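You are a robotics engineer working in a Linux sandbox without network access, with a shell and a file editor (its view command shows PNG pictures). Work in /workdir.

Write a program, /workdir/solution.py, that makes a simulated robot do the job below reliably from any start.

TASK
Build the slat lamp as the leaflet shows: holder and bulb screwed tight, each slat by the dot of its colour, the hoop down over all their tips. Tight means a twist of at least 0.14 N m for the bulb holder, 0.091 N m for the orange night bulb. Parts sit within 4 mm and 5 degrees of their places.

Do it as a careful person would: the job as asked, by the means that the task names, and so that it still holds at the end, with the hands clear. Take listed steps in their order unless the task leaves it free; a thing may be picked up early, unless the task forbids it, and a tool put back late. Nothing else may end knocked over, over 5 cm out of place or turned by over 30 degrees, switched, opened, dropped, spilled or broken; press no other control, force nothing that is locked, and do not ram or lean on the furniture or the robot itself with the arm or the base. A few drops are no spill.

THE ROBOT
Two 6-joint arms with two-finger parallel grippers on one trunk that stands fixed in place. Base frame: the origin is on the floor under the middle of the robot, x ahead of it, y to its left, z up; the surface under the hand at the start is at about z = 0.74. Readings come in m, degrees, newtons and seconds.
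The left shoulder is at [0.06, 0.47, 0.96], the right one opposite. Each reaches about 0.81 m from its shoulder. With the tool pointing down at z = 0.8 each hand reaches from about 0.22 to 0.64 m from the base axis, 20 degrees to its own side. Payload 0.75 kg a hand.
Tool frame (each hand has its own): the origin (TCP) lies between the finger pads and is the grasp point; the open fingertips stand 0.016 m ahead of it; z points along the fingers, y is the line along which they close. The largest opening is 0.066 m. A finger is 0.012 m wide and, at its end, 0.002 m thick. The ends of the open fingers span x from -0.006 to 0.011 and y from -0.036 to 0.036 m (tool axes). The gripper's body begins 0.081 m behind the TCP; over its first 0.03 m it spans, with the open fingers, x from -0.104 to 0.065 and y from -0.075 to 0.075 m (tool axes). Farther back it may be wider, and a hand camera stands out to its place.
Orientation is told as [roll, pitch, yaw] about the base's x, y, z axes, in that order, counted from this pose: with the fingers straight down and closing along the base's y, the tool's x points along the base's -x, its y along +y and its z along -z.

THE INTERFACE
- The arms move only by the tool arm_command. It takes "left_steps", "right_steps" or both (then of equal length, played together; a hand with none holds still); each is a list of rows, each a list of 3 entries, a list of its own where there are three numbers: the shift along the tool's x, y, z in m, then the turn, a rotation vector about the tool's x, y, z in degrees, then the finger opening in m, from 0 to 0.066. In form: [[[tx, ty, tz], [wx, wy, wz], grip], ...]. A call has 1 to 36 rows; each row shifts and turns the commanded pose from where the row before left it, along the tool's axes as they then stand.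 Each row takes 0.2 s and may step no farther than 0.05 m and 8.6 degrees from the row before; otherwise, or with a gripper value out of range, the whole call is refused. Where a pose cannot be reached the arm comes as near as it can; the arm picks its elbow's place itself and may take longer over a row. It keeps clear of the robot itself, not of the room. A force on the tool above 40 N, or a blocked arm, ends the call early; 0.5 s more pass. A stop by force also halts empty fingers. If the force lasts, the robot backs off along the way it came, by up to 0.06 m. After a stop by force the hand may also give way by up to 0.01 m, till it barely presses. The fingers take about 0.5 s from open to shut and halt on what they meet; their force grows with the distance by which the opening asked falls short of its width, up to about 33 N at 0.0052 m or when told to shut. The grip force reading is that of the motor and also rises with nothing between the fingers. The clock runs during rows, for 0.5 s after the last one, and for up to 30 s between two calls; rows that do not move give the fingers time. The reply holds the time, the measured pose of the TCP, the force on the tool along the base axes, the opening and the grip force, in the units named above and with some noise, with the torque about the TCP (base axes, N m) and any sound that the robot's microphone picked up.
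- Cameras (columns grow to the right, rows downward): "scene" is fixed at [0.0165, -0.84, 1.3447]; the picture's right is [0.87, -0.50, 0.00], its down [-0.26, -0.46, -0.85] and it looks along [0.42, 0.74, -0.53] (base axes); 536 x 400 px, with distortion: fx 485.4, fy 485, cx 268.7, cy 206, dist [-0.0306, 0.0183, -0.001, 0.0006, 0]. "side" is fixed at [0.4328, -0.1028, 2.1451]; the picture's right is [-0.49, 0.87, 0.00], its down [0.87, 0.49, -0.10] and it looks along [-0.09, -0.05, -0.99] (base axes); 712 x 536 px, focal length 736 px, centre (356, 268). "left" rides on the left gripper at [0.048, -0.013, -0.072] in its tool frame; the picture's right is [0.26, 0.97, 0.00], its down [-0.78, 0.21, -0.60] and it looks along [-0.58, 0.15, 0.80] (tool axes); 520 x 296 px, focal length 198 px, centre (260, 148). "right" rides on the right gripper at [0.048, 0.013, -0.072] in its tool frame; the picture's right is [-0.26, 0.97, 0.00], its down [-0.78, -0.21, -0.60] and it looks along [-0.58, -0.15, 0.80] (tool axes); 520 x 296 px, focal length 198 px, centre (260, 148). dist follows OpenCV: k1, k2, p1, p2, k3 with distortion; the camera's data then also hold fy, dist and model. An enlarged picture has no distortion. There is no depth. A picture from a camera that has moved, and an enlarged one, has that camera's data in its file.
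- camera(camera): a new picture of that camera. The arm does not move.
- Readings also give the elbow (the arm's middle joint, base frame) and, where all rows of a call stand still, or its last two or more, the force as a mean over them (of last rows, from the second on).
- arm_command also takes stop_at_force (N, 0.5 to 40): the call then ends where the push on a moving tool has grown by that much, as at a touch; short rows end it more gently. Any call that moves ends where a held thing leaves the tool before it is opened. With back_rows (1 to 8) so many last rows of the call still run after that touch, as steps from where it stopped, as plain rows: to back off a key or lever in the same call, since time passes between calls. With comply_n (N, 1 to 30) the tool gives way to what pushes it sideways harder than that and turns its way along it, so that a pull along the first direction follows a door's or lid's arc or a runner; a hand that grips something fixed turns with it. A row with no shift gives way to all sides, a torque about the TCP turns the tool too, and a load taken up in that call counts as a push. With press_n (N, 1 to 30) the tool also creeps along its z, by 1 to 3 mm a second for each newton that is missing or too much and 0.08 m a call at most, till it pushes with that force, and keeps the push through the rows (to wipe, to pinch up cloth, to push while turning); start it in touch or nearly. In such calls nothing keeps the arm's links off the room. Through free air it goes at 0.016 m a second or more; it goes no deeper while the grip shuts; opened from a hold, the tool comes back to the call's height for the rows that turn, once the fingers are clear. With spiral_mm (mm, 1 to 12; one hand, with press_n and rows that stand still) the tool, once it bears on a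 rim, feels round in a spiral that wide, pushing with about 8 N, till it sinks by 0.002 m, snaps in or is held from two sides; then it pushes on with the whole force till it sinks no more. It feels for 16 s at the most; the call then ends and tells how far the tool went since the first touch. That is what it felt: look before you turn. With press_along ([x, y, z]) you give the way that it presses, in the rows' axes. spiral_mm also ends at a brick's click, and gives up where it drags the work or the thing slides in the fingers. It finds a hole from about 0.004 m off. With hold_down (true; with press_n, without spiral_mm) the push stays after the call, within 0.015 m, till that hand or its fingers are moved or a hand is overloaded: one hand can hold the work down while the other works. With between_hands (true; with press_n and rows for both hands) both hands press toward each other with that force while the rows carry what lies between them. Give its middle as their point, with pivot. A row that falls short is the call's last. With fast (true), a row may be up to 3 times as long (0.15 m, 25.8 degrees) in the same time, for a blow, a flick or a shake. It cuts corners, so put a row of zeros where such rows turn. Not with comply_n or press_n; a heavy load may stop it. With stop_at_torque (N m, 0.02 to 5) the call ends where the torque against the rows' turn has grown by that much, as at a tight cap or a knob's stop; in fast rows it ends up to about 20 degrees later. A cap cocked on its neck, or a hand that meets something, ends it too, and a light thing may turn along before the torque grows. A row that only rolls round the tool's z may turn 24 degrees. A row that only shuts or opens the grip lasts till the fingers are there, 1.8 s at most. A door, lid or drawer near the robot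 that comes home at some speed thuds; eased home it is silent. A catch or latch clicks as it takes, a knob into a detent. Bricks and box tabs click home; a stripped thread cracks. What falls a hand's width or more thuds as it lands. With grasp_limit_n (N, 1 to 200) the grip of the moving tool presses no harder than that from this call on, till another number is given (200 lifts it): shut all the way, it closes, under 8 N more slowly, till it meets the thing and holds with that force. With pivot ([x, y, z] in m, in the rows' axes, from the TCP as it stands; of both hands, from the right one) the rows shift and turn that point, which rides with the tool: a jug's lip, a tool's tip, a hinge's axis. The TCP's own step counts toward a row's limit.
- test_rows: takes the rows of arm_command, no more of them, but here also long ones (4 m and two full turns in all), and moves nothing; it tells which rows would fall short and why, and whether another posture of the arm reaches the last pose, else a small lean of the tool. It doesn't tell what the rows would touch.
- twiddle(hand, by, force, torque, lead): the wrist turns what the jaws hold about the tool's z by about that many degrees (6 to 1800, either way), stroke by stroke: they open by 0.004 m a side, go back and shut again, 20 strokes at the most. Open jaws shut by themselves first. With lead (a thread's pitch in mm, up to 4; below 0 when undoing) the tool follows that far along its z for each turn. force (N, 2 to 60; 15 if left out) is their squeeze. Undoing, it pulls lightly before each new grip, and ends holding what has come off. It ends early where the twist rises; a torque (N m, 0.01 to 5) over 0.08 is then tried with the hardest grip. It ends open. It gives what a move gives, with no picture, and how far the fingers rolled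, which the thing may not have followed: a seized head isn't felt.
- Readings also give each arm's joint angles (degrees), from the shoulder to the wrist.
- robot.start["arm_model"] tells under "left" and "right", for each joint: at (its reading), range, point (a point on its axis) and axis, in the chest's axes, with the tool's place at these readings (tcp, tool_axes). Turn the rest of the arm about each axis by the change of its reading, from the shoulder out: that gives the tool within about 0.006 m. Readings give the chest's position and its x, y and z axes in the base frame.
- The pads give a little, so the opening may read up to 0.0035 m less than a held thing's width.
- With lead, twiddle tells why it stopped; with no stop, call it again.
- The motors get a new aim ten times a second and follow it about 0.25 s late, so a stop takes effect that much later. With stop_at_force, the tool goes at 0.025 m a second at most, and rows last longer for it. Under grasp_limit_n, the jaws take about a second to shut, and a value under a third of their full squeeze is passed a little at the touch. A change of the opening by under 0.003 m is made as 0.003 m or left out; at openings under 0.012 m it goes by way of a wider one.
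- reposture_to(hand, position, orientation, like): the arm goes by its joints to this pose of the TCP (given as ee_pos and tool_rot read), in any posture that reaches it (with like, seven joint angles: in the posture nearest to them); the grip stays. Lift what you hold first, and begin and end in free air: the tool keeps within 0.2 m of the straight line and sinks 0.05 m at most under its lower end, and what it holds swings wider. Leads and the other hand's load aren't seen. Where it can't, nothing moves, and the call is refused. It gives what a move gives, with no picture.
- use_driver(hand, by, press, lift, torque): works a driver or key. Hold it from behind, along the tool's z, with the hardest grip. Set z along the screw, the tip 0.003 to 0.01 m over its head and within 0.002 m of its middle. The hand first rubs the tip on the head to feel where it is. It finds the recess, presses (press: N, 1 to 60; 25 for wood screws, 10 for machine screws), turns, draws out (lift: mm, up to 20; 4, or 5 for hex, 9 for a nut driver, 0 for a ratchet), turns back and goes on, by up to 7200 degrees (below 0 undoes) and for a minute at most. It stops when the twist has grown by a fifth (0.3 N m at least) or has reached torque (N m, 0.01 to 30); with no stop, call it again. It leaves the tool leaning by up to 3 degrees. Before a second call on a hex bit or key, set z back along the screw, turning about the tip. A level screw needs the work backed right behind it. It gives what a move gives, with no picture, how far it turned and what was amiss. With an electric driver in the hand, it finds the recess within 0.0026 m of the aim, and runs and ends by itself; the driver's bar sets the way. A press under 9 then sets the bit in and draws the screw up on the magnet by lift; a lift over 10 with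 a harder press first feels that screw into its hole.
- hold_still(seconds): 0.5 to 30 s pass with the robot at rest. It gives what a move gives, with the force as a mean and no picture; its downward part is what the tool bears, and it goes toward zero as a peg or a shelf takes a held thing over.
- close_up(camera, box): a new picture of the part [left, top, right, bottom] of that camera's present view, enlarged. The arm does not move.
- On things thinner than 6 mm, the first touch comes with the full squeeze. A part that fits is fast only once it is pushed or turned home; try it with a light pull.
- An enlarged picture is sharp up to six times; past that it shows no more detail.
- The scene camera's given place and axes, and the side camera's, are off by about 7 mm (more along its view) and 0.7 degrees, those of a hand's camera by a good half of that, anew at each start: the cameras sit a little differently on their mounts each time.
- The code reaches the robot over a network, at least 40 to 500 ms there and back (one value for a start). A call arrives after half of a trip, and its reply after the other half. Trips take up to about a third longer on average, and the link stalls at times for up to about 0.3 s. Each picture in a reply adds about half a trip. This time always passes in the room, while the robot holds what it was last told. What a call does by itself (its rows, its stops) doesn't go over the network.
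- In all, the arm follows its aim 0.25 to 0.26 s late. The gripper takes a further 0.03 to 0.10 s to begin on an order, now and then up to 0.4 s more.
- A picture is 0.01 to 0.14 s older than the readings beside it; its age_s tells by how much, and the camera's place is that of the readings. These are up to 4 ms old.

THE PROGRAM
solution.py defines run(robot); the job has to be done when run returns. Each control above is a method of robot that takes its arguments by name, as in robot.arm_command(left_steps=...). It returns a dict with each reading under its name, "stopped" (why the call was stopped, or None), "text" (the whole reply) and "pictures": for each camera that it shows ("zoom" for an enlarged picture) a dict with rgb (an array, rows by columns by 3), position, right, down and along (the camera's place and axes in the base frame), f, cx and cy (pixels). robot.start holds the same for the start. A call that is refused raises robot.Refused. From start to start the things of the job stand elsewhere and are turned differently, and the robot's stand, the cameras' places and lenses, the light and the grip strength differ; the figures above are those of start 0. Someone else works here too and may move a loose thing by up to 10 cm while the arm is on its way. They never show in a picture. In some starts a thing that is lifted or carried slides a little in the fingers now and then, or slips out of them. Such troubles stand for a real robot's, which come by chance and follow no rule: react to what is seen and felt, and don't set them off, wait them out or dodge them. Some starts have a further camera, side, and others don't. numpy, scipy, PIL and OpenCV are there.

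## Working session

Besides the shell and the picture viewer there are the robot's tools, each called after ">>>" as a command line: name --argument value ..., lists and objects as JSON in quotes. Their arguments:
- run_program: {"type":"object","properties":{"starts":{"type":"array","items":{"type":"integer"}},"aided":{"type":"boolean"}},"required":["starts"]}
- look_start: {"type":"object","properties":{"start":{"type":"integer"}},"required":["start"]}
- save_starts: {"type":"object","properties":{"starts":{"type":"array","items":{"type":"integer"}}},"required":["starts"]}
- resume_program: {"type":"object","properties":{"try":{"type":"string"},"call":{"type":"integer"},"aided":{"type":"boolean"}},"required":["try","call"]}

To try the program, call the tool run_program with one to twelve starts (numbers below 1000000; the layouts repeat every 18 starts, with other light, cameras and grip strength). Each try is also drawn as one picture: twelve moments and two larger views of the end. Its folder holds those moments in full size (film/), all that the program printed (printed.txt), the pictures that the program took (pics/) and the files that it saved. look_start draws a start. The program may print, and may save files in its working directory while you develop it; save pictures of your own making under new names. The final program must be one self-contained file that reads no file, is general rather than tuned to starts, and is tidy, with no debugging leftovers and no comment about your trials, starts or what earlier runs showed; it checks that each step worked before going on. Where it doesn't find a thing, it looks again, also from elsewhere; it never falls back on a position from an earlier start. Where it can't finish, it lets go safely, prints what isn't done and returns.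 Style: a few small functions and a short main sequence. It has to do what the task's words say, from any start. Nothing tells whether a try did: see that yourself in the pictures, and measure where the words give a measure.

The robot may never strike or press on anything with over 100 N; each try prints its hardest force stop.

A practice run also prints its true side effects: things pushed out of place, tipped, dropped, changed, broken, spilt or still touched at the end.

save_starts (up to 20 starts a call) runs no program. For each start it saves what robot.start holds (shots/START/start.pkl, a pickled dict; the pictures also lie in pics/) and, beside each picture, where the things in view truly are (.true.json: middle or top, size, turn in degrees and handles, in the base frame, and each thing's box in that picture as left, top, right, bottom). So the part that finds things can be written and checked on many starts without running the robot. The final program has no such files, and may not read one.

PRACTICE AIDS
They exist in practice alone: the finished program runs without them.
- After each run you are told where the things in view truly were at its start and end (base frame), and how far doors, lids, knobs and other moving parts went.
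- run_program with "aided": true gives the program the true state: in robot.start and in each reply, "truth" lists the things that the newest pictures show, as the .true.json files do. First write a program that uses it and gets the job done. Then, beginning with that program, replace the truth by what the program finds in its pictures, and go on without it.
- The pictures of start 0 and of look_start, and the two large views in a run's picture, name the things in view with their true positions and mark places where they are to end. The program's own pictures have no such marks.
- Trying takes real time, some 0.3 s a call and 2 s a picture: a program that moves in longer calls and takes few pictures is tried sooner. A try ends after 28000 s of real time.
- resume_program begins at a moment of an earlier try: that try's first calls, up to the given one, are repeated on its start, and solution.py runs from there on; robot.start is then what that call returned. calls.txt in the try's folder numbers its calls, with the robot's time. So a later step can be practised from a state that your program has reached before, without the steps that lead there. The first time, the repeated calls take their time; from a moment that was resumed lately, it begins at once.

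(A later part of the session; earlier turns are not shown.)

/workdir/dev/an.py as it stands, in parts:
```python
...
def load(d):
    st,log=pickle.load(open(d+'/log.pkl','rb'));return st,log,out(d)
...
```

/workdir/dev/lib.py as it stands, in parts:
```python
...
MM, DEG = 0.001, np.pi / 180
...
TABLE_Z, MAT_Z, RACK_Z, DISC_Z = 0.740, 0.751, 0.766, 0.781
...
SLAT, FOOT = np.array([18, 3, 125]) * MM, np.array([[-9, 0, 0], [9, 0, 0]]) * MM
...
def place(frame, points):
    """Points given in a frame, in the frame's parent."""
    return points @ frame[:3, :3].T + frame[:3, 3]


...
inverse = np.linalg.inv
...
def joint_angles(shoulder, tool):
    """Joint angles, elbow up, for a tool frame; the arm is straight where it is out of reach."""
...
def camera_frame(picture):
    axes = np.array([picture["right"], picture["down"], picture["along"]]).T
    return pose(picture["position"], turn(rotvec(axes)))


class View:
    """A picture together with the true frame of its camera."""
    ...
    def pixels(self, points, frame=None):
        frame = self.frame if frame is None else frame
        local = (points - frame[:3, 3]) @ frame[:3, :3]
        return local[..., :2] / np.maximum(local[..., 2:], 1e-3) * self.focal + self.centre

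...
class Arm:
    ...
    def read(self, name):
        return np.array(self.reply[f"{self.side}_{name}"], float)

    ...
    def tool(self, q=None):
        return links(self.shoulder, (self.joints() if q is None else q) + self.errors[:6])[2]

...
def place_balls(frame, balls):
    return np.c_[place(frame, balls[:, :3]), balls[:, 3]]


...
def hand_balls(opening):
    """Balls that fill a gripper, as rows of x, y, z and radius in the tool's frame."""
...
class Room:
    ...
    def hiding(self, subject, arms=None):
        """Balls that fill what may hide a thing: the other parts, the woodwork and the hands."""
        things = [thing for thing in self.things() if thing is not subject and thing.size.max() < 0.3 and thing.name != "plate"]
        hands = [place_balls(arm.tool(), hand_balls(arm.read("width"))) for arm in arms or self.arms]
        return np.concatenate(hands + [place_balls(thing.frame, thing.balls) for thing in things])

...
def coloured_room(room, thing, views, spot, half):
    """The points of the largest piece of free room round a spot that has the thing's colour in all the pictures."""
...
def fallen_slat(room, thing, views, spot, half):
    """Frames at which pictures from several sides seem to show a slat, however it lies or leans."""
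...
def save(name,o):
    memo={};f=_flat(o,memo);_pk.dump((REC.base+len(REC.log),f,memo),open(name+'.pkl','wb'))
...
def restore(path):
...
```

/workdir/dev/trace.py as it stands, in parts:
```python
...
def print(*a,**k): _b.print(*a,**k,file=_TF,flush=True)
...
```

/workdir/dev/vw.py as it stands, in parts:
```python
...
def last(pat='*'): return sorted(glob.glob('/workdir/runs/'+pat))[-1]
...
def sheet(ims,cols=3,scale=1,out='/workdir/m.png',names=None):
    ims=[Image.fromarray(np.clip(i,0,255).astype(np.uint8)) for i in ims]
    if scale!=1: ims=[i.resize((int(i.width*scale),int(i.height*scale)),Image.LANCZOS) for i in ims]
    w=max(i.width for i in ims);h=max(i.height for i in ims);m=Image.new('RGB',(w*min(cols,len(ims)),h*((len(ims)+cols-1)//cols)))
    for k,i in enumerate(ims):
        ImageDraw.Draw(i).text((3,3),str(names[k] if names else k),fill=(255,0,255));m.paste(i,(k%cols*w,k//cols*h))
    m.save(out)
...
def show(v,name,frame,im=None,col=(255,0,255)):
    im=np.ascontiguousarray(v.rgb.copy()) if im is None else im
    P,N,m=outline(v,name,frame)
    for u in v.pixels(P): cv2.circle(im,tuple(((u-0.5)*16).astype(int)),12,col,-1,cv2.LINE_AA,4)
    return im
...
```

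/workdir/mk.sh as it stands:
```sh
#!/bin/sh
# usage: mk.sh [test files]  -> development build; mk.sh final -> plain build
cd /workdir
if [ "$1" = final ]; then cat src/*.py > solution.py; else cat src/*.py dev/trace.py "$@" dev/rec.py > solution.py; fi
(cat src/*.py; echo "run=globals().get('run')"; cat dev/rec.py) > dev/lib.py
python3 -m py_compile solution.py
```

```bash
cd /workdir && cat dev/t.py dev/t_dr.py dev/trace.py dev/rec.py dev/vw.py dev/an.py dev/ed.py dev/pr.py dev/fl.py; ls runs | tail -20; nproc; df -h . | tail -1
```

```text
def run(robot):
    room=Room(robot)
    for arm in room.arms: arm.rise(5*MM)
    first=find_lamp(room)
    for arm in (first,room.other(first)): calibrate(room,arm,arm is first)
    read_dots(room,first);find_slats(room)
    print(_f(room.lamp[:3,3]/MM),''.join(c[0] for c in room.dot_colours),''.join(p.colour[0] for p in room.parts),_call())
    H,B,O=find_part(room,'holder','cream',-.04,-.31),find_part(room,'bulb','orange',.04,-.31),find_part(room,'hoop','brown',0,.3)
    checkpoint('found',room)
    bring(room,H,pose(6.5*MM*Z));screw(room,H,0,.14,20);print(examine(room,H),_f((inverse(room.lamp)@H.frame)[:3,3]/MM));H.frame=room.lamp.copy();checkpoint('holder',room)
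    bring(room,B,pose(24.6*MM*Z));screw(room,B,.021,.091,14);print(examine(room,B),_f((inverse(room.lamp)@B.frame)[:3,3]/MM));B.frame=room.lamp@pose(.021*Z);checkpoint('bulb',room)
    for slot in SLOT_ORDER:
        bring(room,choose_slat(room,slot),slot_frame(slot));save(f'ck_slat{slot}',room)
    checkpoint('slats',room)
    bring(room,O,pose(99*MM*Z))
    print(examine(room,O),_f((inverse(room.lamp)@O.frame)[:3,3]/MM))
    for arm in room.arms: park(room,arm)
    print('\nDONE',_call())
_DROP=[None]
_travel=travel
def travel(room,arm,tool):
    if arm.load is not None and _DROP[0] is not None:
        f,_DROP[0]=_DROP[0],None
        park(room,room.other(arm))
        C=np.r_[[arm.goal],find_route(arm,arm.solve(tool),room.obstacles(arm),arm.balls())]
        P=arm.tool(C)[:,:3,3];L=np.r_[0,np.cumsum(np.linalg.norm(np.diff(P,axis=0),axis=1))];s=np.interp(f*L[-1],L,np.arange(len(L)));k=int(s)
        for c in C[1:k+1]: arm.swing(c)
        arm.swing(C[k]+(s-k)*(C[k+1]-C[k]))
        print(f' DROP@{_call()} at',_f((arm.load.frame[:3,3]-room.lamp[:3,3])/MM,0),end='')
        arm.load=None;arm.grip(13*MM);raise Trouble('dropped')
    _travel(room,arm,tool)
def run(robot):
    room=Room(robot)
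    for arm in room.arms: arm.rise(5*MM)
    first=find_lamp(room)
    for arm in (first,room.other(first)): calibrate(room,arm,arm is first)
    read_dots(room,first);find_slats(room)
    H,B,O=find_part(room,'holder','cream',-.04,-.31),find_part(room,'bulb','orange',.04,-.31),find_part(room,'hoop','brown',0,.3)
    checkpoint('found',room)
    rnd=np.random.default_rng(int(abs(robot.start['left_ee_pos'][0])*1e4));k=rnd.integers(2);lost=0
    for n,slot in enumerate(SLOT_ORDER):
        if (n+k)%2==0: _DROP[0]=rnd.uniform(.1,.95)
        s=choose_slat(room,slot)
        try: bring(room,s,slot_frame(slot))
        except Trouble as e:
            print('\nLOST',e);s.on_lamp=True;lost+=1
            if lost>2 or any(a.load for a in room.arms): raise
        save(f'ck_slat{slot}',room)
    print('\nDONE',_call())
_locate=locate
import time as _t, builtins as _b
_TF=open('trace.txt','w')
def print(*a,**k): _b.print(*a,**k,file=_TF,flush=True)
VERB=1
def _call(): return REC.base+len(REC.log)
def _wrap(name,post):
    f=globals()[name]
    def g(*a,**k):
        t=_t.process_time()
        try: r=f(*a,**k)
        except Trouble as e: print(f'  !{name}@{_call()}: {e}');raise
        post(r,_t.process_time()-t,*a,**k);return r
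    globals()[name]=g
def _f(v,d=1): return '['+' '.join(f'{x:.{d}f}' for x in np.ravel(v))+']'
_fit=fit_part
def fit_part(views,thing,pivot,freedom,starts):
    f0=thing.frame;r=_fit(views,thing,pivot,freedom,starts);d=inverse(f0)@thing.frame
    if starts!=2 or r>CLEAR: OUT.append(('fit',thing.name,[_pack(v) for v in views],f0,thing.frame,r,pivot,freedom,_call(),thing.colour))
    if VERB>0 and starts>3: print(f' #{len(OUT)-1} c{r:.2f}',_f(np.r_[d[:3,3]/MM,rotvec(d[:3,:3])/DEG]),end='')
    return r
def _pack(v):
    if not hasattr(v,'packed'): v.packed=cv2.imencode('.png',v.rgb)[1]
    return dict(png=v.packed,focal=v.focal,centre=v.centre,frame=v.frame,floor=v.floor,hiding=v.hiding.astype(np.float32))
_wrap('plan_move',lambda r,t,*a,**k: t>3 and print(f' plan {t:.0f}s',end=''))
_wrap('find_route',lambda r,t,*a,**k: t>3 and print(f' route {t:.0f}s',end=''))
_take=take
def take(room,thing,move):
    T=move.source@move.grasp.tool
    print(f'\n@{_call()} take {thing.name} {thing.colour or ""} {_f((thing.middle-room.lamp[:3,3])/MM,0)} {move.arm.side[0]} cost {move.cost:.0f} lean {np.degrees(np.arcsin(-move.grasp.tool[2,0])):.0f} w{move.grasp.width/MM:.0f} ->{_f(move.target[:3,3]/MM,0)}',end='')
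    _take(room,thing,move);print(f' w{move.arm.read("width")/MM:.1f}',end='')
_ml=Room.move_lamp
def _move_lamp(s,l):
    d=inverse(s.lamp)@l;print(' lamp',_f(np.r_[d[:3,3]/MM,rotvec(d[:3,:3])/DEG]),end='');_ml(s,l)
Room.move_lamp=_move_lamp
_S=[];_snd=Arm.send
def _send(s,*a,**k):
    try: _snd(s,*a,**k)
    finally:
        if _S and s.load: _R.append(rotvec((inverse(_S[0])@s.tool()@s.hold)[:3,:3])/DEG)
        if _S and _S[0] is not None: _S.append(((s.tool()@(s.hold if s.load else np.eye(4))-_S[0])[:3,3])/MM)
Arm.send=_send
_lower=lower
def lower(arm,target,entry):
    _S[:]=[target];del _R[:];r=_lower(arm,target,entry);print(f'\n    low {r/MM:.1f}',''.join(m if isinstance(m,str) else _f(m) for m in _S[1:]),'rot',_f(_R[min(2,len(_R)-1)]),_f(_R[-1]),end='');del _S[:];return r
_R=[]
_desc=descend
def descend(arm,tool,h):
    _S[:]=[tool];r=_desc(arm,tool,h);print('\n    desc',r,''.join(_f(m) for m in _S[1:]),end='');del _S[:];return r
_meas=measure_load
def measure_load(room,arm,watched):
    print(f'\n    watch' if watched else '\n    own',end='');return _meas(room,arm,watched)
_fs=fallen_slat
def fallen_slat(room,thing,views,spot,half):
    t=_t.process_time();n=len(OUT);r=_fs(room,thing,views,spot,half);del OUT[n:]
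    OUT.append(('fallen',thing.colour,[_pack(v) for v in views],spot,half,r,_call(),[(p.name,p.frame,p.size,p.colour) for p in room.things() if p is not thing]))
    print(f' fallen#{len(OUT)-1} {len(r)} {_t.process_time()-t:.0f}s',end='');return r
_exa=examine
def examine(room,thing):
    print(f' exam@{_call()}',end='');return _exa(room,thing)
_screw=screw
def screw(room,thing,*a):
    n=len(REC.log)
    try: _screw(room,thing,*a)
    finally:
        t=[d['right_wrist_torque'][2] for _,k,d in REC.log[n:] if len(k.get('right_steps',[]))==3 and abs(k['right_steps'][0][1][2])>5]
        print(f'\n screw {len(t)*12} deg, med {np.median(t):.2f}',_f(t[-8:],2),end='')

_fl=fit_lamp
def fit_lamp(view,lamp,numbers,pixels,*a):
    r=_fl(view,lamp,numbers,pixels,*a)
    if a: print(f' dots{len(numbers)}/{np.abs(view.pixels(dots_of(r)[numbers])-pixels).max()/view.focal*200:.1f}',end='')
    return r
_se=socket_evidence
def socket_evidence(v,f):
    r=_se(v,f);print(f' ev{r:.2f}',end='');return r
_loc=locate
def locate(room,thing):
    print(f'\n@{_call()} locate {thing.name}',end='');_loc(room,thing);print(' ->',_f((thing.middle-room.board[:3,3])/MM,0),_f(thing.frame[:3,2],2),end='')
import pickle as _pk, time as _tm, traceback as _tb
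np.set_printoptions(precision=2,suppress=True,linewidth=190)
class Rec:
    def __init__(s,r): s._r=r; s.start=r.start; s.Refused=r.Refused; s.log=[]; s.base=0
    def __reduce__(s): return (int,())
    def __getattr__(s,n):
        f=getattr(s._r,n)
        def g(**k):
            try: o=f(**k)
            except s.Refused as e: s.log.append((n,k,str(e))); raise
            d=dict(o)
            if d.get('pictures'):
                d['pictures']={c:{**p,'rgb':cv2.imencode('.png',np.ascontiguousarray(p['rgb']))[1]} for c,p in o['pictures'].items()}
            s.log.append((n,k,d))
            if o.get('stopped'): print('   [stopped at call',s.base+len(s.log),n,o['stopped'],']')
            return o
        return g
def _flat(o,memo):
    if o is REC: return ('__robot__',)
    if type(o).__module__==Rec.__module__ and not isinstance(o,type):
        if id(o) not in memo:
            memo[id(o)]=None; memo[id(o)]=(type(o).__name__,_flat(o.__dict__,memo))
        return ('__obj__',id(o))
    if isinstance(o,dict): return {k:_flat(v,memo) for k,v in o.items()}
    if isinstance(o,(list,tuple)): return type(o)(_flat(v,memo) for v in o)
    return o
def save(name,o):
    memo={};f=_flat(o,memo);_pk.dump((REC.base+len(REC.log),f,memo),open(name+'.pkl','wb'))
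def checkpoint(name,o):
    save('ck_'+name,o);print('checkpoint',name,'call',REC.base+len(REC.log))
def restore(path):
    n,f,memo=_pk.load(open(path,'rb'));objs={k:globals()[v[0]].__new__(globals()[v[0]]) for k,v in memo.items()}
    def un(o):
        if isinstance(o,tuple) and len(o) and isinstance(o[0],str):
            if o[0]=='__robot__': return REC
            if o[0]=='__obj__': return objs[o[1]]
        if isinstance(o,dict): return {k:un(v) for k,v in o.items()}
        if isinstance(o,(list,tuple)): return type(o)(un(v) for v in o)
        return o
    for k,v in memo.items(): objs[k].__dict__=un(v[1])
    if REC is not None: REC.base=n
    return un(f)
REC=None;OUT=[]
_run=run
def run(robot):
    r=Rec(robot); globals()['REC']=r
    try: _run(r)
    except Exception as e:
        tb=_tb.extract_tb(e.__traceback__);m='\nCRASH '+repr(e)+str([f'{t.name}:{t.lineno}' for t in tb[-4:]]);print(m);__import__('builtins').print(m)
    finally:
        _pk.dump((r.start,r.log),open('log.pkl','wb'));save('out',OUT)
import sys,pickle,glob
from lib import *
from PIL import Image, ImageDraw
np.set_printoptions(precision=2,suppress=True,linewidth=190)
def last(pat='*'): return sorted(glob.glob('/workdir/runs/'+pat))[-1]
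def loadviews(d):
    out=[]
    for n,dd in pickle.load(open(d+'/views.pkl','rb')):
        v=View.__new__(View);v.__dict__=dd;out.append((n,v))
    return out
def sheet(ims,cols=3,scale=1,out='/workdir/m.png',names=None):
    ims=[Image.fromarray(np.clip(i,0,255).astype(np.uint8)) for i in ims]
    if scale!=1: ims=[i.resize((int(i.width*scale),int(i.height*scale)),Image.LANCZOS) for i in ims]
    w=max(i.width for i in ims);h=max(i.height for i in ims);m=Image.new('RGB',(w*min(cols,len(ims)),h*((len(ims)+cols-1)//cols)))
    for k,i in enumerate(ims):
        ImageDraw.Draw(i).text((3,3),str(names[k] if names else k),fill=(255,0,255));m.paste(i,(k%cols*w,k//cols*h))
    m.save(out)
def draw(v,lines,im=None,col=(255,0,255),closed=False):
    im=np.ascontiguousarray(v.rgb.copy()) if im is None else im
    for P in lines:
        u=np.clip((v.pixels(np.array(P,float))-0.5)*16,-1e6,1e6).astype(np.int32);cv2.polylines(im,[u],closed,col,1,cv2.LINE_AA,4)
    return im
def gridim(v,o,ax,ay,half,step,tick):
    a=np.arange(-half,half+1e-9,step);P=o+a[None,:,None]*ax+a[:,None,None]*ay
    im=np.ascontiguousarray(v.colours(v.pixels(P)).astype(np.uint8));n=len(a);ov=im.copy()
    for t in np.arange(-int(half/tick),int(half/tick)+1):
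        i=int(round((half+t*tick)/step));c=(255,0,0) if t==0 else (0,100,255)
        cv2.line(ov,(i,0),(i,n),c,1);cv2.line(ov,(0,i),(n,i),c,1)
    im=cv2.addWeighted(im,.7,ov,.3,0)
    for t in np.arange(-int(half/tick),int(half/tick)+1):
        i=int(round((half+t*tick)/step));cv2.putText(im,f'{t*tick*1e3:.0f}',(i-6,n-3),0,0.33,(255,0,0));cv2.putText(im,f'{t*tick*1e3:.0f}',(0,i+3),0,0.33,(255,0,0))
    return im
def startviews(s):
    d=pickle.load(open(f'/workdir/shots/{s}/start.pkl','rb'));import json
    T={}
    for c in d['pictures']:
        for t in json.load(open(f'/workdir/shots/{s}/pics/000_{c}.true.json'))['things']: T[t['name']]=t
    return {c:View(p,camera_frame(p)) for c,p in d['pictures'].items()},T
def ray(v,u): return v.frame[:3,:3]@np.r_[(np.array(u)-v.centre)/v.focal,1]
def tri(*vu):
    A=0;b=0
    for v,u in vu:
        d=unit(ray(v,u));M=np.eye(3)-np.outer(d,d);A=A+M;b=b+M@v.frame[:3,3]
    return np.linalg.solve(A,b)
def onz(v,u,z):
    d=ray(v,u);return v.frame[:3,3]+d*(z-v.frame[2,3])/d[2]
import lib
class W: pass
lib.W=W
def out(d=None): return restore((d or last())+'/out.pkl')
def layout(s):
    import json
    d=pickle.load(open(f'/workdir/shots/{s}/start.pkl','rb'));T={}
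    for c in d['pictures']:
        for t in json.load(open(f'/workdir/shots/{s}/pics/000_{c}.true.json'))['things']: T[t['name']]=t
    class Rb: start=d
    return Rb,T
def up(v,hiding=None):
    v.smooth=cv2.GaussianBlur(v.rgb,(0,0),0.8);v.hiding=np.zeros((0,4)) if hiding is None else hiding;return v
def wballs(T,b): return np.c_[place(T,b[:,:3]),b[:,3]]
def show(v,name,frame,im=None,col=(255,0,255)):
    im=np.ascontiguousarray(v.rgb.copy()) if im is None else im
    P,N,m=outline(v,name,frame)
    for u in v.pixels(P): cv2.circle(im,tuple(((u-0.5)*16).astype(int)),12,col,-1,cv2.LINE_AA,4)
    return im
def lying(c,az,length):
    z=heading(np.array(az*DEG));return pose(np.array(c)-z*length/2,np.array([Z,np.cross(z,Z),z]).T)
def unpack(d):
    v=View.__new__(View);v.rgb=cv2.imdecode(d['png'],1);v.focal,v.centre,v.frame=d['focal'],d['centre'],d['frame'];v.floor=d.get('floor',0);return up(v,d['hiding'].astype(float))
def fitim(o,k=0,im=None):
    v=unpack(o[2][k]);im=show(v,o[1],o[3],im,col=(0,255,255));return show(v,o[1],o[4],im)
def fits(ids,d=None,cols=3,scale=1):
    O=out(d);L=[(i,k) for i in ids for k in range(len(O[i][2]))]
    sheet([fitim(O[i],k) for i,k in L],cols,scale,names=[f'#{i} c{O[i][5]:.2f}' for i,k in L])
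from vw import *
import pickle
def load(d):
    st,log=pickle.load(open(d+'/log.pkl','rb'));return st,log,out(d)
def truth_at(log,call,base=0):
    for i in range(call-base-1,-1,-1):
        r=log[i][2]
        if isinstance(r,dict) and r.get('truth') and r.get('pictures'): return r['truth']
NAME={'slat':'shade slat','holder':'bulb holder','bulb':'orange night bulb','hoop':'grooved hoop','base':'slotted lamp base'}
def nearest(tr,name,p):
    c=[t for t in tr if t['name'].startswith(NAME[name]) and (name!='slat' or 'shade' in t['name'])]
    if not c: return None
    return min(c,key=lambda t:np.linalg.norm(np.array(t['centre'])-p))
def kind(o):
    f=np.round(o[7][:3]/MM,1).tolist()
    if f in([1.5,.4,1.5],[4,.4,4]): return 'own' if np.linalg.norm(o[2][0]['frame'][:3,3]-o[6][:3,3])<0.11 else 'watch'
    if f==[1,1,2]: return 'check'
    if f in([1.5,1.5,.3],[4,4,.5]): return 'take'
    return 'other'
def f_(v,d=1): return '['+' '.join(f'{x:.{d}f}' for x in np.ravel(v))+']'
def rows(d,base=0):
    st,log,O=load(d);R=[]
    for i,o in enumerate(O):
        if o[0]!='fit' or o[5]<CLEAR: continue
        tr=truth_at(log,o[8],base);size=KINDS[o[1]].size;m=place(o[4],Z*size/2);t=nearest(tr,o[1],m)
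        if t is None: continue
        R.append(dict(i=i,o=o,kind=kind(o),name=o[1],err=(m-t['centre'])/MM,tilt=np.degrees(np.arccos(o[4][2,2])),ttilt=t.get('tilt',0),t=t,call=o[8],base=nearest(tr,'base',m),F=o[4]))
    return R
def sub(f,a,b):
    f='/workdir/'+f;s=open(f).read();assert s.count(a)==1,(f,a,s.count(a));open(f,'w').write(s.replace(a,b))
def between(f,a,b,new):
    f='/workdir/'+f;s=open(f).read();i=s.index(a);j=s.index(b,i) if b else len(s);open(f,'w').write(s[:i]+new+s[j:])
import re,glob,sys,numpy as np
def parse(f):
    t=open(f).read();R=[];cur=None;mode=None;n=0;F=''
    for l in t.split('\n'):
        if l.startswith('F '): F=l.split()[1]
        m=re.match(r'@(\d+) take (\w+) (\w*) \[(.*?)\] (\w) cost (\d+) lean (-?\d+) w(\d+) ->\[(.*?)\]',l)
        if m: cur=m.groups();n=0
        if l.startswith('    own'): mode='own'
        if l.startswith('    watch'): mode='w'
        m=re.match(r'    low (\S+) (.*) rot \[(.*?)\] \[(.*?)\](.*)',l)
        if m:
            n+=1
            R.append(dict(call=int(cur[0]),name=cur[1],src=cur[3],arm=cur[4],lean=int(cur[6]),w=int(cur[7]),tg=cur[8],mode=mode,n=n,end=float(m.group(1)),F=F,wig=m.group(2).count('~'),rot=m.group(3),rest=m.group(5),
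               zs=' '.join(s if s=='~' else f"{float(s.split()[2]):.0f}" for s in re.findall(r'~|(?<=\[)[^\]]*',m.group(2)))))
    return R
if __name__=='__main__':
  for f in sorted(glob.glob(f'/workdir/runs/{sys.argv[1]}*/trace.txt')):
    R=parse(f);s=f.split('/')[-2][-3:]+' '
    for r in R:
        if r['n']==1: s+=f"; {r['name'][0]}{r['arm']}{r['lean']}"+(f"F{r['F']}" if r['F'] else '')+('' if r['w'] in(3,30,26,22) else f"w{r['w']}")
        s+=f" {r['mode'][0]}{r['end']:.0f}{'~'*r['wig']}{'?' if 'not show where' in r['rest'] else ''}"
    print(s)
import re,glob,sys
for f in sorted(glob.glob(f'/workdir/runs/{sys.argv[1]}*/trace.txt')):
    t=open(f).read()
    for m in re.finditer(r'@(\d+) take slat[^\n]* (\w) cost \d+ lean (\S+) w\d+ ->(\[.*?\])[^\n]*\n    desc[^\n]* w\S+ (?:dots(\d+)\S+ )?lamp (\[.*?\])[^\n]*\n    (own|watch)[^\n]*\n    low (\S+) (.*) rot',t):
        if float(m.group(8))>8: print(f.split('/')[-2][-3:],m.group(1),m.group(2),m.group(3),m.group(4),'d',m.group(5),m.group(7)[0],m.group(9))
038_start227
038_start229
039_start230
039_start231
039_start232
039_start233
039_start234
039_start235
039_start236
039_start237
039_start238
039_start239
039_start240
039_start241
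040_start250
040_start251
040_start256
040_start257
040_start258
040_start259
2
/dev/vda        252G   14G   68G  17% /
```

```bash
cd /workdir && for s in 250 251 256 257 258 259; do echo == $s; grep -n -E "DROP|fallen|LOST|CRASH|locate slat" runs/040_start$s/trace.txt | cut -c1-400; done; ls runs/040_start256
```

```text
== 250
11:    desc True [1.5 0.8 20.7][-0.0 -0.2 12.4][-0.4 1.1 7.4][-0.1 -0.8 -2.5] w2.1 DROP@152 at [67 55 31]Trying again: dropped.
13:@160 locate slat
14:CRASH TypeError("can't multiply sequence by non-int of type 'numpy.bool'")['locate:1486', 'locate:1182', 'fallen_slat:1462', 'fallen_slat:1144']
== 251
7:    desc True [0.2 0.7 20.6][-0.8 -1.1 6.2][-0.0 -0.6 6.7][1.4 0.2 7.0][0.2 -0.5 -2.9] w2.2 DROP@137 at [65 11 24]Trying again: dropped.
9:@146 locate slat
10:CRASH TypeError("can't multiply sequence by non-int of type 'numpy.bool'")['locate:1486', 'locate:1182', 'fallen_slat:1462', 'fallen_slat:1144']
== 256
11:    desc True [0.5 0.2 21.3][-0.4 -0.5 12.6][1.1 0.0 4.6][-0.2 -0.0 -0.6] w2.0 DROP@153 at [9 62 44]Trying again: dropped.
13:@160 locate slat
14:CRASH TypeError("can't multiply sequence by non-int of type 'numpy.bool'")['locate:1486', 'locate:1182', 'fallen_slat:1462', 'fallen_slat:1144']
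== 257
7:    desc True [0.2 -0.3 21.6][1.7 1.2 14.2][-0.6 -0.1 2.9][-0.4 0.3 -0.6] w16.8 DROP@122 at [92 57 29]Trying again: dropped.
9:@129 locate slat   [stopped at call 142 arm_command stopped in row 27 (right hand): the held thing left the tool; the commanded pose is now the measured one ]
11:LOST the right arm stopped in row 27 (right hand): the held thing left the tool; the commanded pose is now the measured one
21:    desc True [0.8 -0.8 25.0][0.7 1.0 10.6][-0.5 -0.2 6.9][0.5 -0.6 0.6] w2.3 DROP@214 at [103 14 70]Trying again: dropped.
23:@221 locate slat
24:CRASH TypeError("can't multiply sequence by non-int of type 'numpy.bool'")['locate:1486', 'locate:1182', 'fallen_slat:1462', 'fallen_slat:1144']
== 258
11:    desc True [1.5 1.5 22.2][-1.2 0.0 11.9][-2.0 -1.9 -0.0][2.3 1.5 3.7][1.3 0.9 1.5] w2.3 DROP@178 at [54 80 24]Trying again: dropped.
13:@186 locate slat
14:CRASH TypeError("can't multiply sequence by non-int of type 'numpy.bool'")['locate:1486', 'locate:1182', 'fallen_slat:1462', 'fallen_slat:1144']
== 259
7:    desc True [-0.4 -0.5 18.9][-0.3 0.6 14.8][1.3 -1.8 -1.3][0.3 0.7 3.4][0.4 1.2 3.1][-0.5 -0.6 -2.2] w2.1 DROP@133 at [9 59 53]Trying again: dropped.
9:@142 locate slat fallen#28 0 5s
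10:CRASH TypeError("can't multiply sequence by non-int of type 'numpy.bool'")['locate:1486', 'locate:1182', 'fallen_slat:1462', 'fallen_slat:1144']
calls.txt
ck_found.pkl
ck_slat0.pkl
film
film.png
log.pkl
out.pkl
pics
printed.txt
solution.py
trace.txt
```

```bash
cd /workdir && grep -l "left the tool" runs/*/trace.txt runs/*/printed.txt 2>/dev/null | head -30; ls runs | wc -l; grep -h "left the tool" runs/*/trace.txt runs/*/printed.txt 2>/dev/null | grep -o "stopped at call[^]]*" | head -20; ls runs | cut -c1-3 | uniq -c | tail -22
```

```text
runs/039_start230/trace.txt
runs/040_start257/trace.txt
runs/019_start1/printed.txt
83
stopped at call 575 arm_command stopped in row 10 (right hand): the held thing left the tool; the commanded pose is now the measured one 
stopped at call 142 arm_command stopped in row 27 (right hand): the held thing left the tool; the commanded pose is now the measured one 
stopped at call 297 arm_command stopped in row 12 (right hand): the held thing left the tool; the commanded pose is now the measured one 
      1 019
      1 020
      1 021
      1 022
      1 023
      1 024
      2 025
      8 026
      1 027
      2 028
      2 029
      1 030
      1 031
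      1 032
      1 033
      1 034
      1 035
      1 036
     12 037
      6 038
     12 039
      6 040
```

```bash
cd /workdir && cat runs/039_start230/trace.txt | tail -12 | cut -c1-700; cat runs/039_start230/printed.txt | tail -5; tail -5 runs/039_start230/calls.txt | cut -c1-200
```

```text
 exam@630 #63 c0.85 [-0.0 -0.3 0.0 0.0 -0.0 0.2]Trying again: the slat cannot be reached.
 exam@637 #64 c0.85 [0.0 0.0 0.0 -0.1 0.0 0.1]Trying again: the slat cannot be reached.
 exam@644 #65 c0.85 [0.0 0.0 0.0 0.0 0.0 0.2]Trying again: the slat cannot be reached.
 exam@651 #66 c0.85 [0.1 0.3 -0.1 0.1 -0.0 -0.1]Trying again: the slat cannot be reached.
 exam@658 #67 c0.85 [-0.1 -0.6 -0.1 -0.2 0.1 0.0]Trying again: the slat cannot be reached.
 exam@665 #68 c0.86 [-0.2 0.5 0.3 0.2 -0.1 0.9]Trying again: the slat cannot be reached.
 exam@670 #69 c0.85 [0.3 -0.1 -0.1 -0.1 -0.0 -1.0]Trying again: the slat cannot be reached.
 exam@677 #70 c0.85 [-0.1 -0.0 0.1 0.0 0.0 -0.3]Trying again: the slat cannot be reached.
 exam@684 #71 c0.85 [-0.0 -0.1 -0.0 -0.1 0.0 -0.3]Trying again: the slat cannot be reached.
 exam@691 #72 c0.85 [0.0 -0.3 -0.0 -0.1 -0.1 -0.0]Trying again: the slat cannot be reached.
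 exam@698 #73 c0.85 [-0.0 0.2 -0.0 0.1 0.1 0.1]
CRASH Trouble('the slat does not get to its place')['run:1493', 'run:1441', 'bring:1313']

CRASH Trouble('the slat does not get to its place')['run:1493', 'run:1441', 'bring:1313']
700 1644.8 s arm_command
701 1644.9 s close_up
702 1653.3 s arm_command
703 1656.0 s arm_command
704 1656.2 s close_up
```

```bash
cd /workdir && ls -t dev/*.py | head -8; cat $(ls -t dev/*.py | grep -v -E "lib|t_dr|trace" | head -1)
```

```text
dev/lib.py
dev/t_dr.py
dev/pr.py
dev/trace.py
dev/fl.py
dev/w2.py
dev/fr4.py
dev/fr3.py
import re,glob,sys,numpy as np
def parse(f):
    t=open(f).read();R=[];cur=None;mode=None;n=0;F=''
    for l in t.split('\n'):
        if l.startswith('F '): F=l.split()[1]
        m=re.match(r'@(\d+) take (\w+) (\w*) \[(.*?)\] (\w) cost (\d+) lean (-?\d+) w(\d+) ->\[(.*?)\]',l)
        if m: cur=m.groups();n=0
        if l.startswith('    own'): mode='own'
        if l.startswith('    watch'): mode='w'
        m=re.match(r'    low (\S+) (.*) rot \[(.*?)\] \[(.*?)\](.*)',l)
        if m:
            n+=1
            R.append(dict(call=int(cur[0]),name=cur[1],src=cur[3],arm=cur[4],lean=int(cur[6]),w=int(cur[7]),tg=cur[8],mode=mode,n=n,end=float(m.group(1)),F=F,wig=m.group(2).count('~'),rot=m.group(3),rest=m.group(5),
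               zs=' '.join(s if s=='~' else f"{float(s.split()[2]):.0f}" for s in re.findall(r'~|(?<=\[)[^\]]*',m.group(2)))))
    return R
if __name__=='__main__':
  for f in sorted(glob.glob(f'/workdir/runs/{sys.argv[1]}*/trace.txt')):
    R=parse(f);s=f.split('/')[-2][-3:]+' '
    for r in R:
        if r['n']==1: s+=f"; {r['name'][0]}{r['arm']}{r['lean']}"+(f"F{r['F']}" if r['F'] else '')+('' if r['w'] in(3,30,26,22) else f"w{r['w']}")
        s+=f" {r['mode'][0]}{r['end']:.0f}{'~'*r['wig']}{'?' if 'not show where' in r['rest'] else ''}"
    print(s)
```

```bash
cd /workdir/dev && cat > fo.py <<'E'
from an import *
import sys,time
class R0:
    def __init__(s,st): s.start=st
def getviews(d,n=4):
    st,log=pickle.load(open(d+'/log.pkl','rb'))
    cks=sorted(glob.glob(d+'/ck_slat*.pkl')) or [d+'/ck_found.pkl']
    room=restore(cks[-1])
    idx=[i for i,l in enumerate(log) if l[0]=='close_up'][-n:]
    V=[]
    for i in idx:
        r=log[i][2];arm=[a for a in room.arms if a.side==log[i][1]['camera']][0]
        for a in room.arms: a.reply=[l[2] for l in log[:i] if l[0]=='arm_command'][-1]
        p,=r['pictures'].values();p=dict(p);p['rgb']=cv2.imdecode(p['rgb'],1)
        q=joint_angles(arm.read_shoulder,camera_frame(p)@inverse(arm.read_mount))
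        V.append(View(p,arm.tool(q)@arm.mount,q))
        V[-1].hands=np.concatenate([place_balls(a.tool(),hand_balls(a.read('width'))) for a in room.arms])
    tr=log[idx[-1]][2]['truth']+log[idx[-4]][2]['truth']
    t=[t for t in tr if 'shade slat' in t['name'] and t.get('tilt',0)>10][0]
    return room,V,t,log
if __name__=='__main__':
  for s in sys.argv[1:]:
    d=last('040_start'+s);room,V,t,log=getviews(d)
    txt=open(d+'/trace.txt').read()
    import re
    m=re.findall(r'take slat (\w+) \[(.*?)\]',txt)[-1];p=np.array(m[1].split(),float)*MM+room.lamp[:3,3]
    thing=min(room.parts,key=lambda q:np.linalg.norm(q.middle-p))
    print(s,thing.colour,{k:t[k] for k in t if k in('name','centre','tilt','turn','yaw')},room.lamp[:3,3])
    for v in V:
        v.hiding=np.r_[room.hiding(thing,[]) [len(v.hands):],v.hands]
    spot=np.r_[t['centre'][:2],MAT_Z]
    P=coloured_room(room,thing,V,spot,.18);print(len(P),P.mean(0) if len(P) else '')
    t0=time.time();F=fallen_slat(room,thing,V,spot,.18);print(time.time()-t0,[(place(f,Z*SLAT/2),f[:3,2]) for f in F])
    ims=[]
    for v in V:
        im=v.rgb.copy()
        for u in v.pixels(P): cv2.circle(im,tuple(u.astype(int)),1,(0,255,255),-1)
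        ims.append(show(v,'slat',F[0],im) if F else im)
    sheet(ims,2,1,out=f'/workdir/m_{s}.png')
E
cd /workdir && ./mk.sh dev/t_dr.py && cd dev && python3 fo.py 250 251 256 257 258 259
```

```text
250 blue {'name': 'shade slat', 'centre': [0.435, -0.177, 0.788], 'yaw': 123.0, 'tilt': 80} [ 0.4  -0.19  0.78]
1311 [ 0.43 -0.17  0.8 ]
11.373253583908081 [(array([ 0.43, -0.18,  0.79]), array([-0.83, -0.53,  0.17]))]
251 green {'name': 'shade slat', 'centre': [0.449, -0.127, 0.786], 'yaw': -85.0, 'tilt': 81} [ 0.41 -0.15  0.78]
362 [ 0.48 -0.13  0.78]
15.172546863555908 [(array([ 0.45, -0.13,  0.79]), array([-0.98, -0.07,  0.18]))]
256 blue {'name': 'shade slat', 'centre': [0.461, 0.044, 0.775], 'yaw': -90.0, 'tilt': 76} [ 0.46 -0.08  0.78]
238 [0.47 0.03 0.77]
12.816965818405151 [(array([0.46, 0.05, 0.78]), array([-0.19,  0.95,  0.23]))]
257 yellow {'name': 'shade slat', 'centre': [0.512, -0.282, 0.753], 'yaw': -87.0, 'tilt': 90} [ 0.51 -0.19  0.78]
451 [ 0.57 -0.18  0.78]
12.543907880783081 [(array([ 0.56, -0.19,  0.78]), array([ 0.93,  0.33, -0.14]))]
258 blue {'name': 'shade slat', 'centre': [0.391, -0.134, 0.753], 'yaw': -102.0, 'tilt': 90} [ 0.41 -0.23  0.78]
634 [ 0.4  -0.13  0.76]
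14.506777048110962 [(array([ 0.39, -0.13,  0.75]), array([-0.98,  0.2 ,  0.01]))]
259 green {'name': 'shade slat', 'centre': [0.303, -0.008, 0.753], 'yaw': 7.0, 'tilt': 90} [ 0.4  -0.03  0.78]
118 [ 0.31 -0.04  0.76]
5.2941694259643555 [(array([ 0.31, -0.01,  0.8 ]), array([-0.31, -0.47, -0.83]))]
```

```bash
cd /workdir && rm -f m.png && python3 -c "
from PIL import Image
a=[Image.open(f'm_{s}.png') for s in (259,256)]
m=Image.new('RGB',(a[0].width,sum(i.height for i in a)));y=0
for i in a: m.paste(i,(0,y));y+=i.height
m.save('m.png');print(m.size)"; rm m_*.png
```

```text
(1040, 1184)
```

View /workdir/m.png

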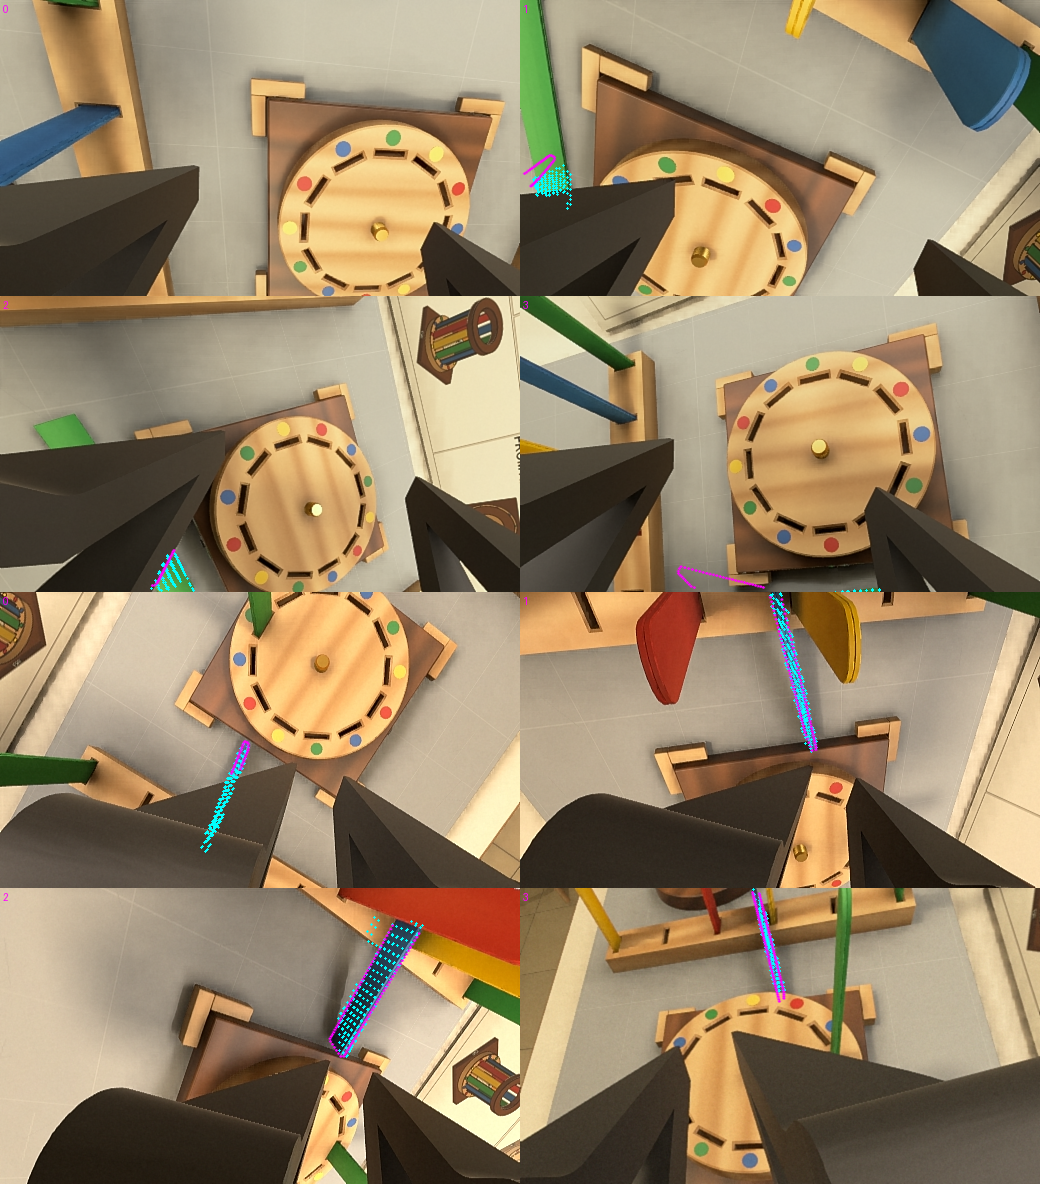

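```bash
cd /workdir/dev && cat > mv.py <<'E'
import pickle,glob,sys,numpy as np,collections
for d in sorted(glob.glob('/workdir/runs/0*')):
    if d.split('/')[-1][:3]<sys.argv[1]: continue
    try: st,log=pickle.load(open(d+'/log.pkl','rb'))
    except Exception as e: continue
    last={};ev=[]
    for i,(n,k,r) in enumerate([('s',{},st)]+log):
        if not isinstance(r,dict) or not r.get('truth') or not r.get('pictures'): continue
        cnt=collections.Counter(t['name'] for t in r['truth'])
        for t in r['truth']:
            if 'centre' not in t or 'shade slat' in t['name'] or cnt[t['name']]>1 or 'rack' in t['name']: continue
            c=np.array(t['centre'])
            if t['name'] in last:
                c0,i0,held=last[t['name']]
                if np.linalg.norm(c-c0)>.012 and abs(c[2]-c0[2])<.006 and not held: ev.append((t['name'],i0,i,((c-c0)*1e3).round().tolist()))
                held=held or abs(c[2]-c0[2])>.006
            else: held=False
            last[t['name']]=(c,i,held)
    if ev: print(d.split('/')[-1],len(log),ev)
print(sorted(last))
E
python3 mv.py 000; grep -c Refused ../runs/*/trace.txt | grep -v ":0"
```

```text
037_start208 582 [('orange night bulb', 139, 259, [-47.0, -55.0, 0.0])]
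037_start210 555 [('bulb holder', 116, 120, [41.0, 68.0, 0.0])]
039_start235 797 [('orange night bulb', 279, 283, [-79.0, 19.0, 0.0])]
['bulb holder', 'grooved hoop', 'orange night bulb', 'slat lamp leaflet', 'slotted lamp base']
```

```bash
cd /workdir && grep -h "^ screw" runs/037*/trace.txt runs/039*/trace.txt | cut -c1-80 | awk '{print}' | sort -k2 -n | awk 'NR%2==0'
```

```text
 screw 552 deg, med 0.04 [0.05 0.07 0.04 0.05 0.11 0.14 0.16 0.28] exam@343 #27 
 screw 552 deg, med 0.05 [0.05 0.04 0.04 0.02 0.09 0.13 0.15 0.23] exam@373 #29 
 screw 552 deg, med 0.05 [0.11 0.09 0.10 0.06 0.12 0.16 0.18 0.35] exam@354 #33 
 screw 564 deg, med 0.04 [0.07 0.05 0.02 0.13 0.11 0.07 0.15 0.31] exam@378 #27 
 screw 564 deg, med 0.05 [0.07 0.01 0.03 0.04 0.12 0.12 0.16 0.25] exam@400 #28 
 screw 576 deg, med 0.04 [0.05 0.05 0.05 0.04 0.14 0.20 0.08 0.27] exam@359 #26 
 screw 1080 deg, med 0.04 [0.00 0.01 0.06 0.06 0.08 0.04 0.17 0.29] exam@273 #25
 screw 1080 deg, med 0.05 [-0.01 0.08 0.08 0.08 0.09 0.06 0.19 0.28] exam@271 #2
 screw 1092 deg, med 0.03 [0.01 0.06 0.04 0.01 0.05 0.19 0.25 0.34] exam@277 #24
 screw 1092 deg, med 0.05 [0.03 0.10 0.06 0.07 0.10 0.16 0.22 0.44] exam@253 #30
 screw 1104 deg, med 0.06 [0.03 0.01 0.03 0.09 0.19 0.24 0.22 0.36] exam@255 #23
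 screw 1152 deg, med 0.06 [0.20 0.28 0.27 0.25 0.16 0.25 0.13 0.36] exam@267 #22grep: runs/037*/trace.txt: No such file or directory
```

```bash
cd /workdir/dev && python3 - <<'E'
import pickle,glob,numpy as np
for d in sorted(glob.glob('/workdir/runs/039*'))+sorted(glob.glob('/workdir/runs/037*')):
    st,log=pickle.load(open(d+'/log.pkl','rb'))
    W=[];T=[]
    for n,k,r in log:
        if n!='arm_command': continue
        s='right' if 'right_steps' in k else 'left'
        if k[s+'_steps'][0][2]==0 and r[s+'_width']<.008: W.append(r[s+'_width']*1e3)
    W=np.array(W);print(d[-3:],len(W),np.percentile(W,[0,1,50,99,100]).round(2),end=' | ')
st,log=pickle.load(open('/workdir/runs/039_start230/log.pkl','rb'))
print();print([(l[2]['right_width'],l[2]['right_gripper_force']) for l in log[571:578] if 'right_width' in l[2]]);print(log[574][2]['text'][:900])
E
```

```text
230 105 [0. 2. 2. 2. 2.] | 231 176 [2.1 2.1 2.1 2.1 2.1] | 232 169 [1.9 1.9 1.9 2.2 2.2] | 233 240 [2.1 2.1 2.1 2.1 2.2] | 234 172 [2.2 2.2 2.2 2.2 2.2] | 235 167 [2.  2.  2.  2.  2.2] | 236 171 [2. 2. 2. 2. 2.] | 237 210 [2.1 2.1 2.1 2.1 2.1] | 238 178 [1.9 1.9 1.9 1.9 2.2] | 239 185 [2.1  2.1  2.1  2.13 2.3 ] | 240 318 [2.2 2.2 2.2 2.2 2.2] | 241 158 [2.1 2.1 2.1 2.3 2.3] | Traceback (most recent call last):
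  File "<stdin>", line 9, in <module>
    return _quantile_unchecked(
        a, q, axis, out, overwrite_input, method, keepdims, weights)
    return _ureduce(a,
                    func=_quantile_ureduce_func,
    ...<5 lines>...
                    overwrite_input=overwrite_input,
                    method=method)
    r = func(a, **kwargs)
    result = _quantile(arr,
                       quantiles=q,
    ...<2 lines>...
                       out=out,
                       weights=wgt)
    slices_having_nans = np.isnan(arr[-1, ...])
                                  ~~~^^^^^^^^^
IndexError: index -1 is out of bounds for axis 0 with size 0
```

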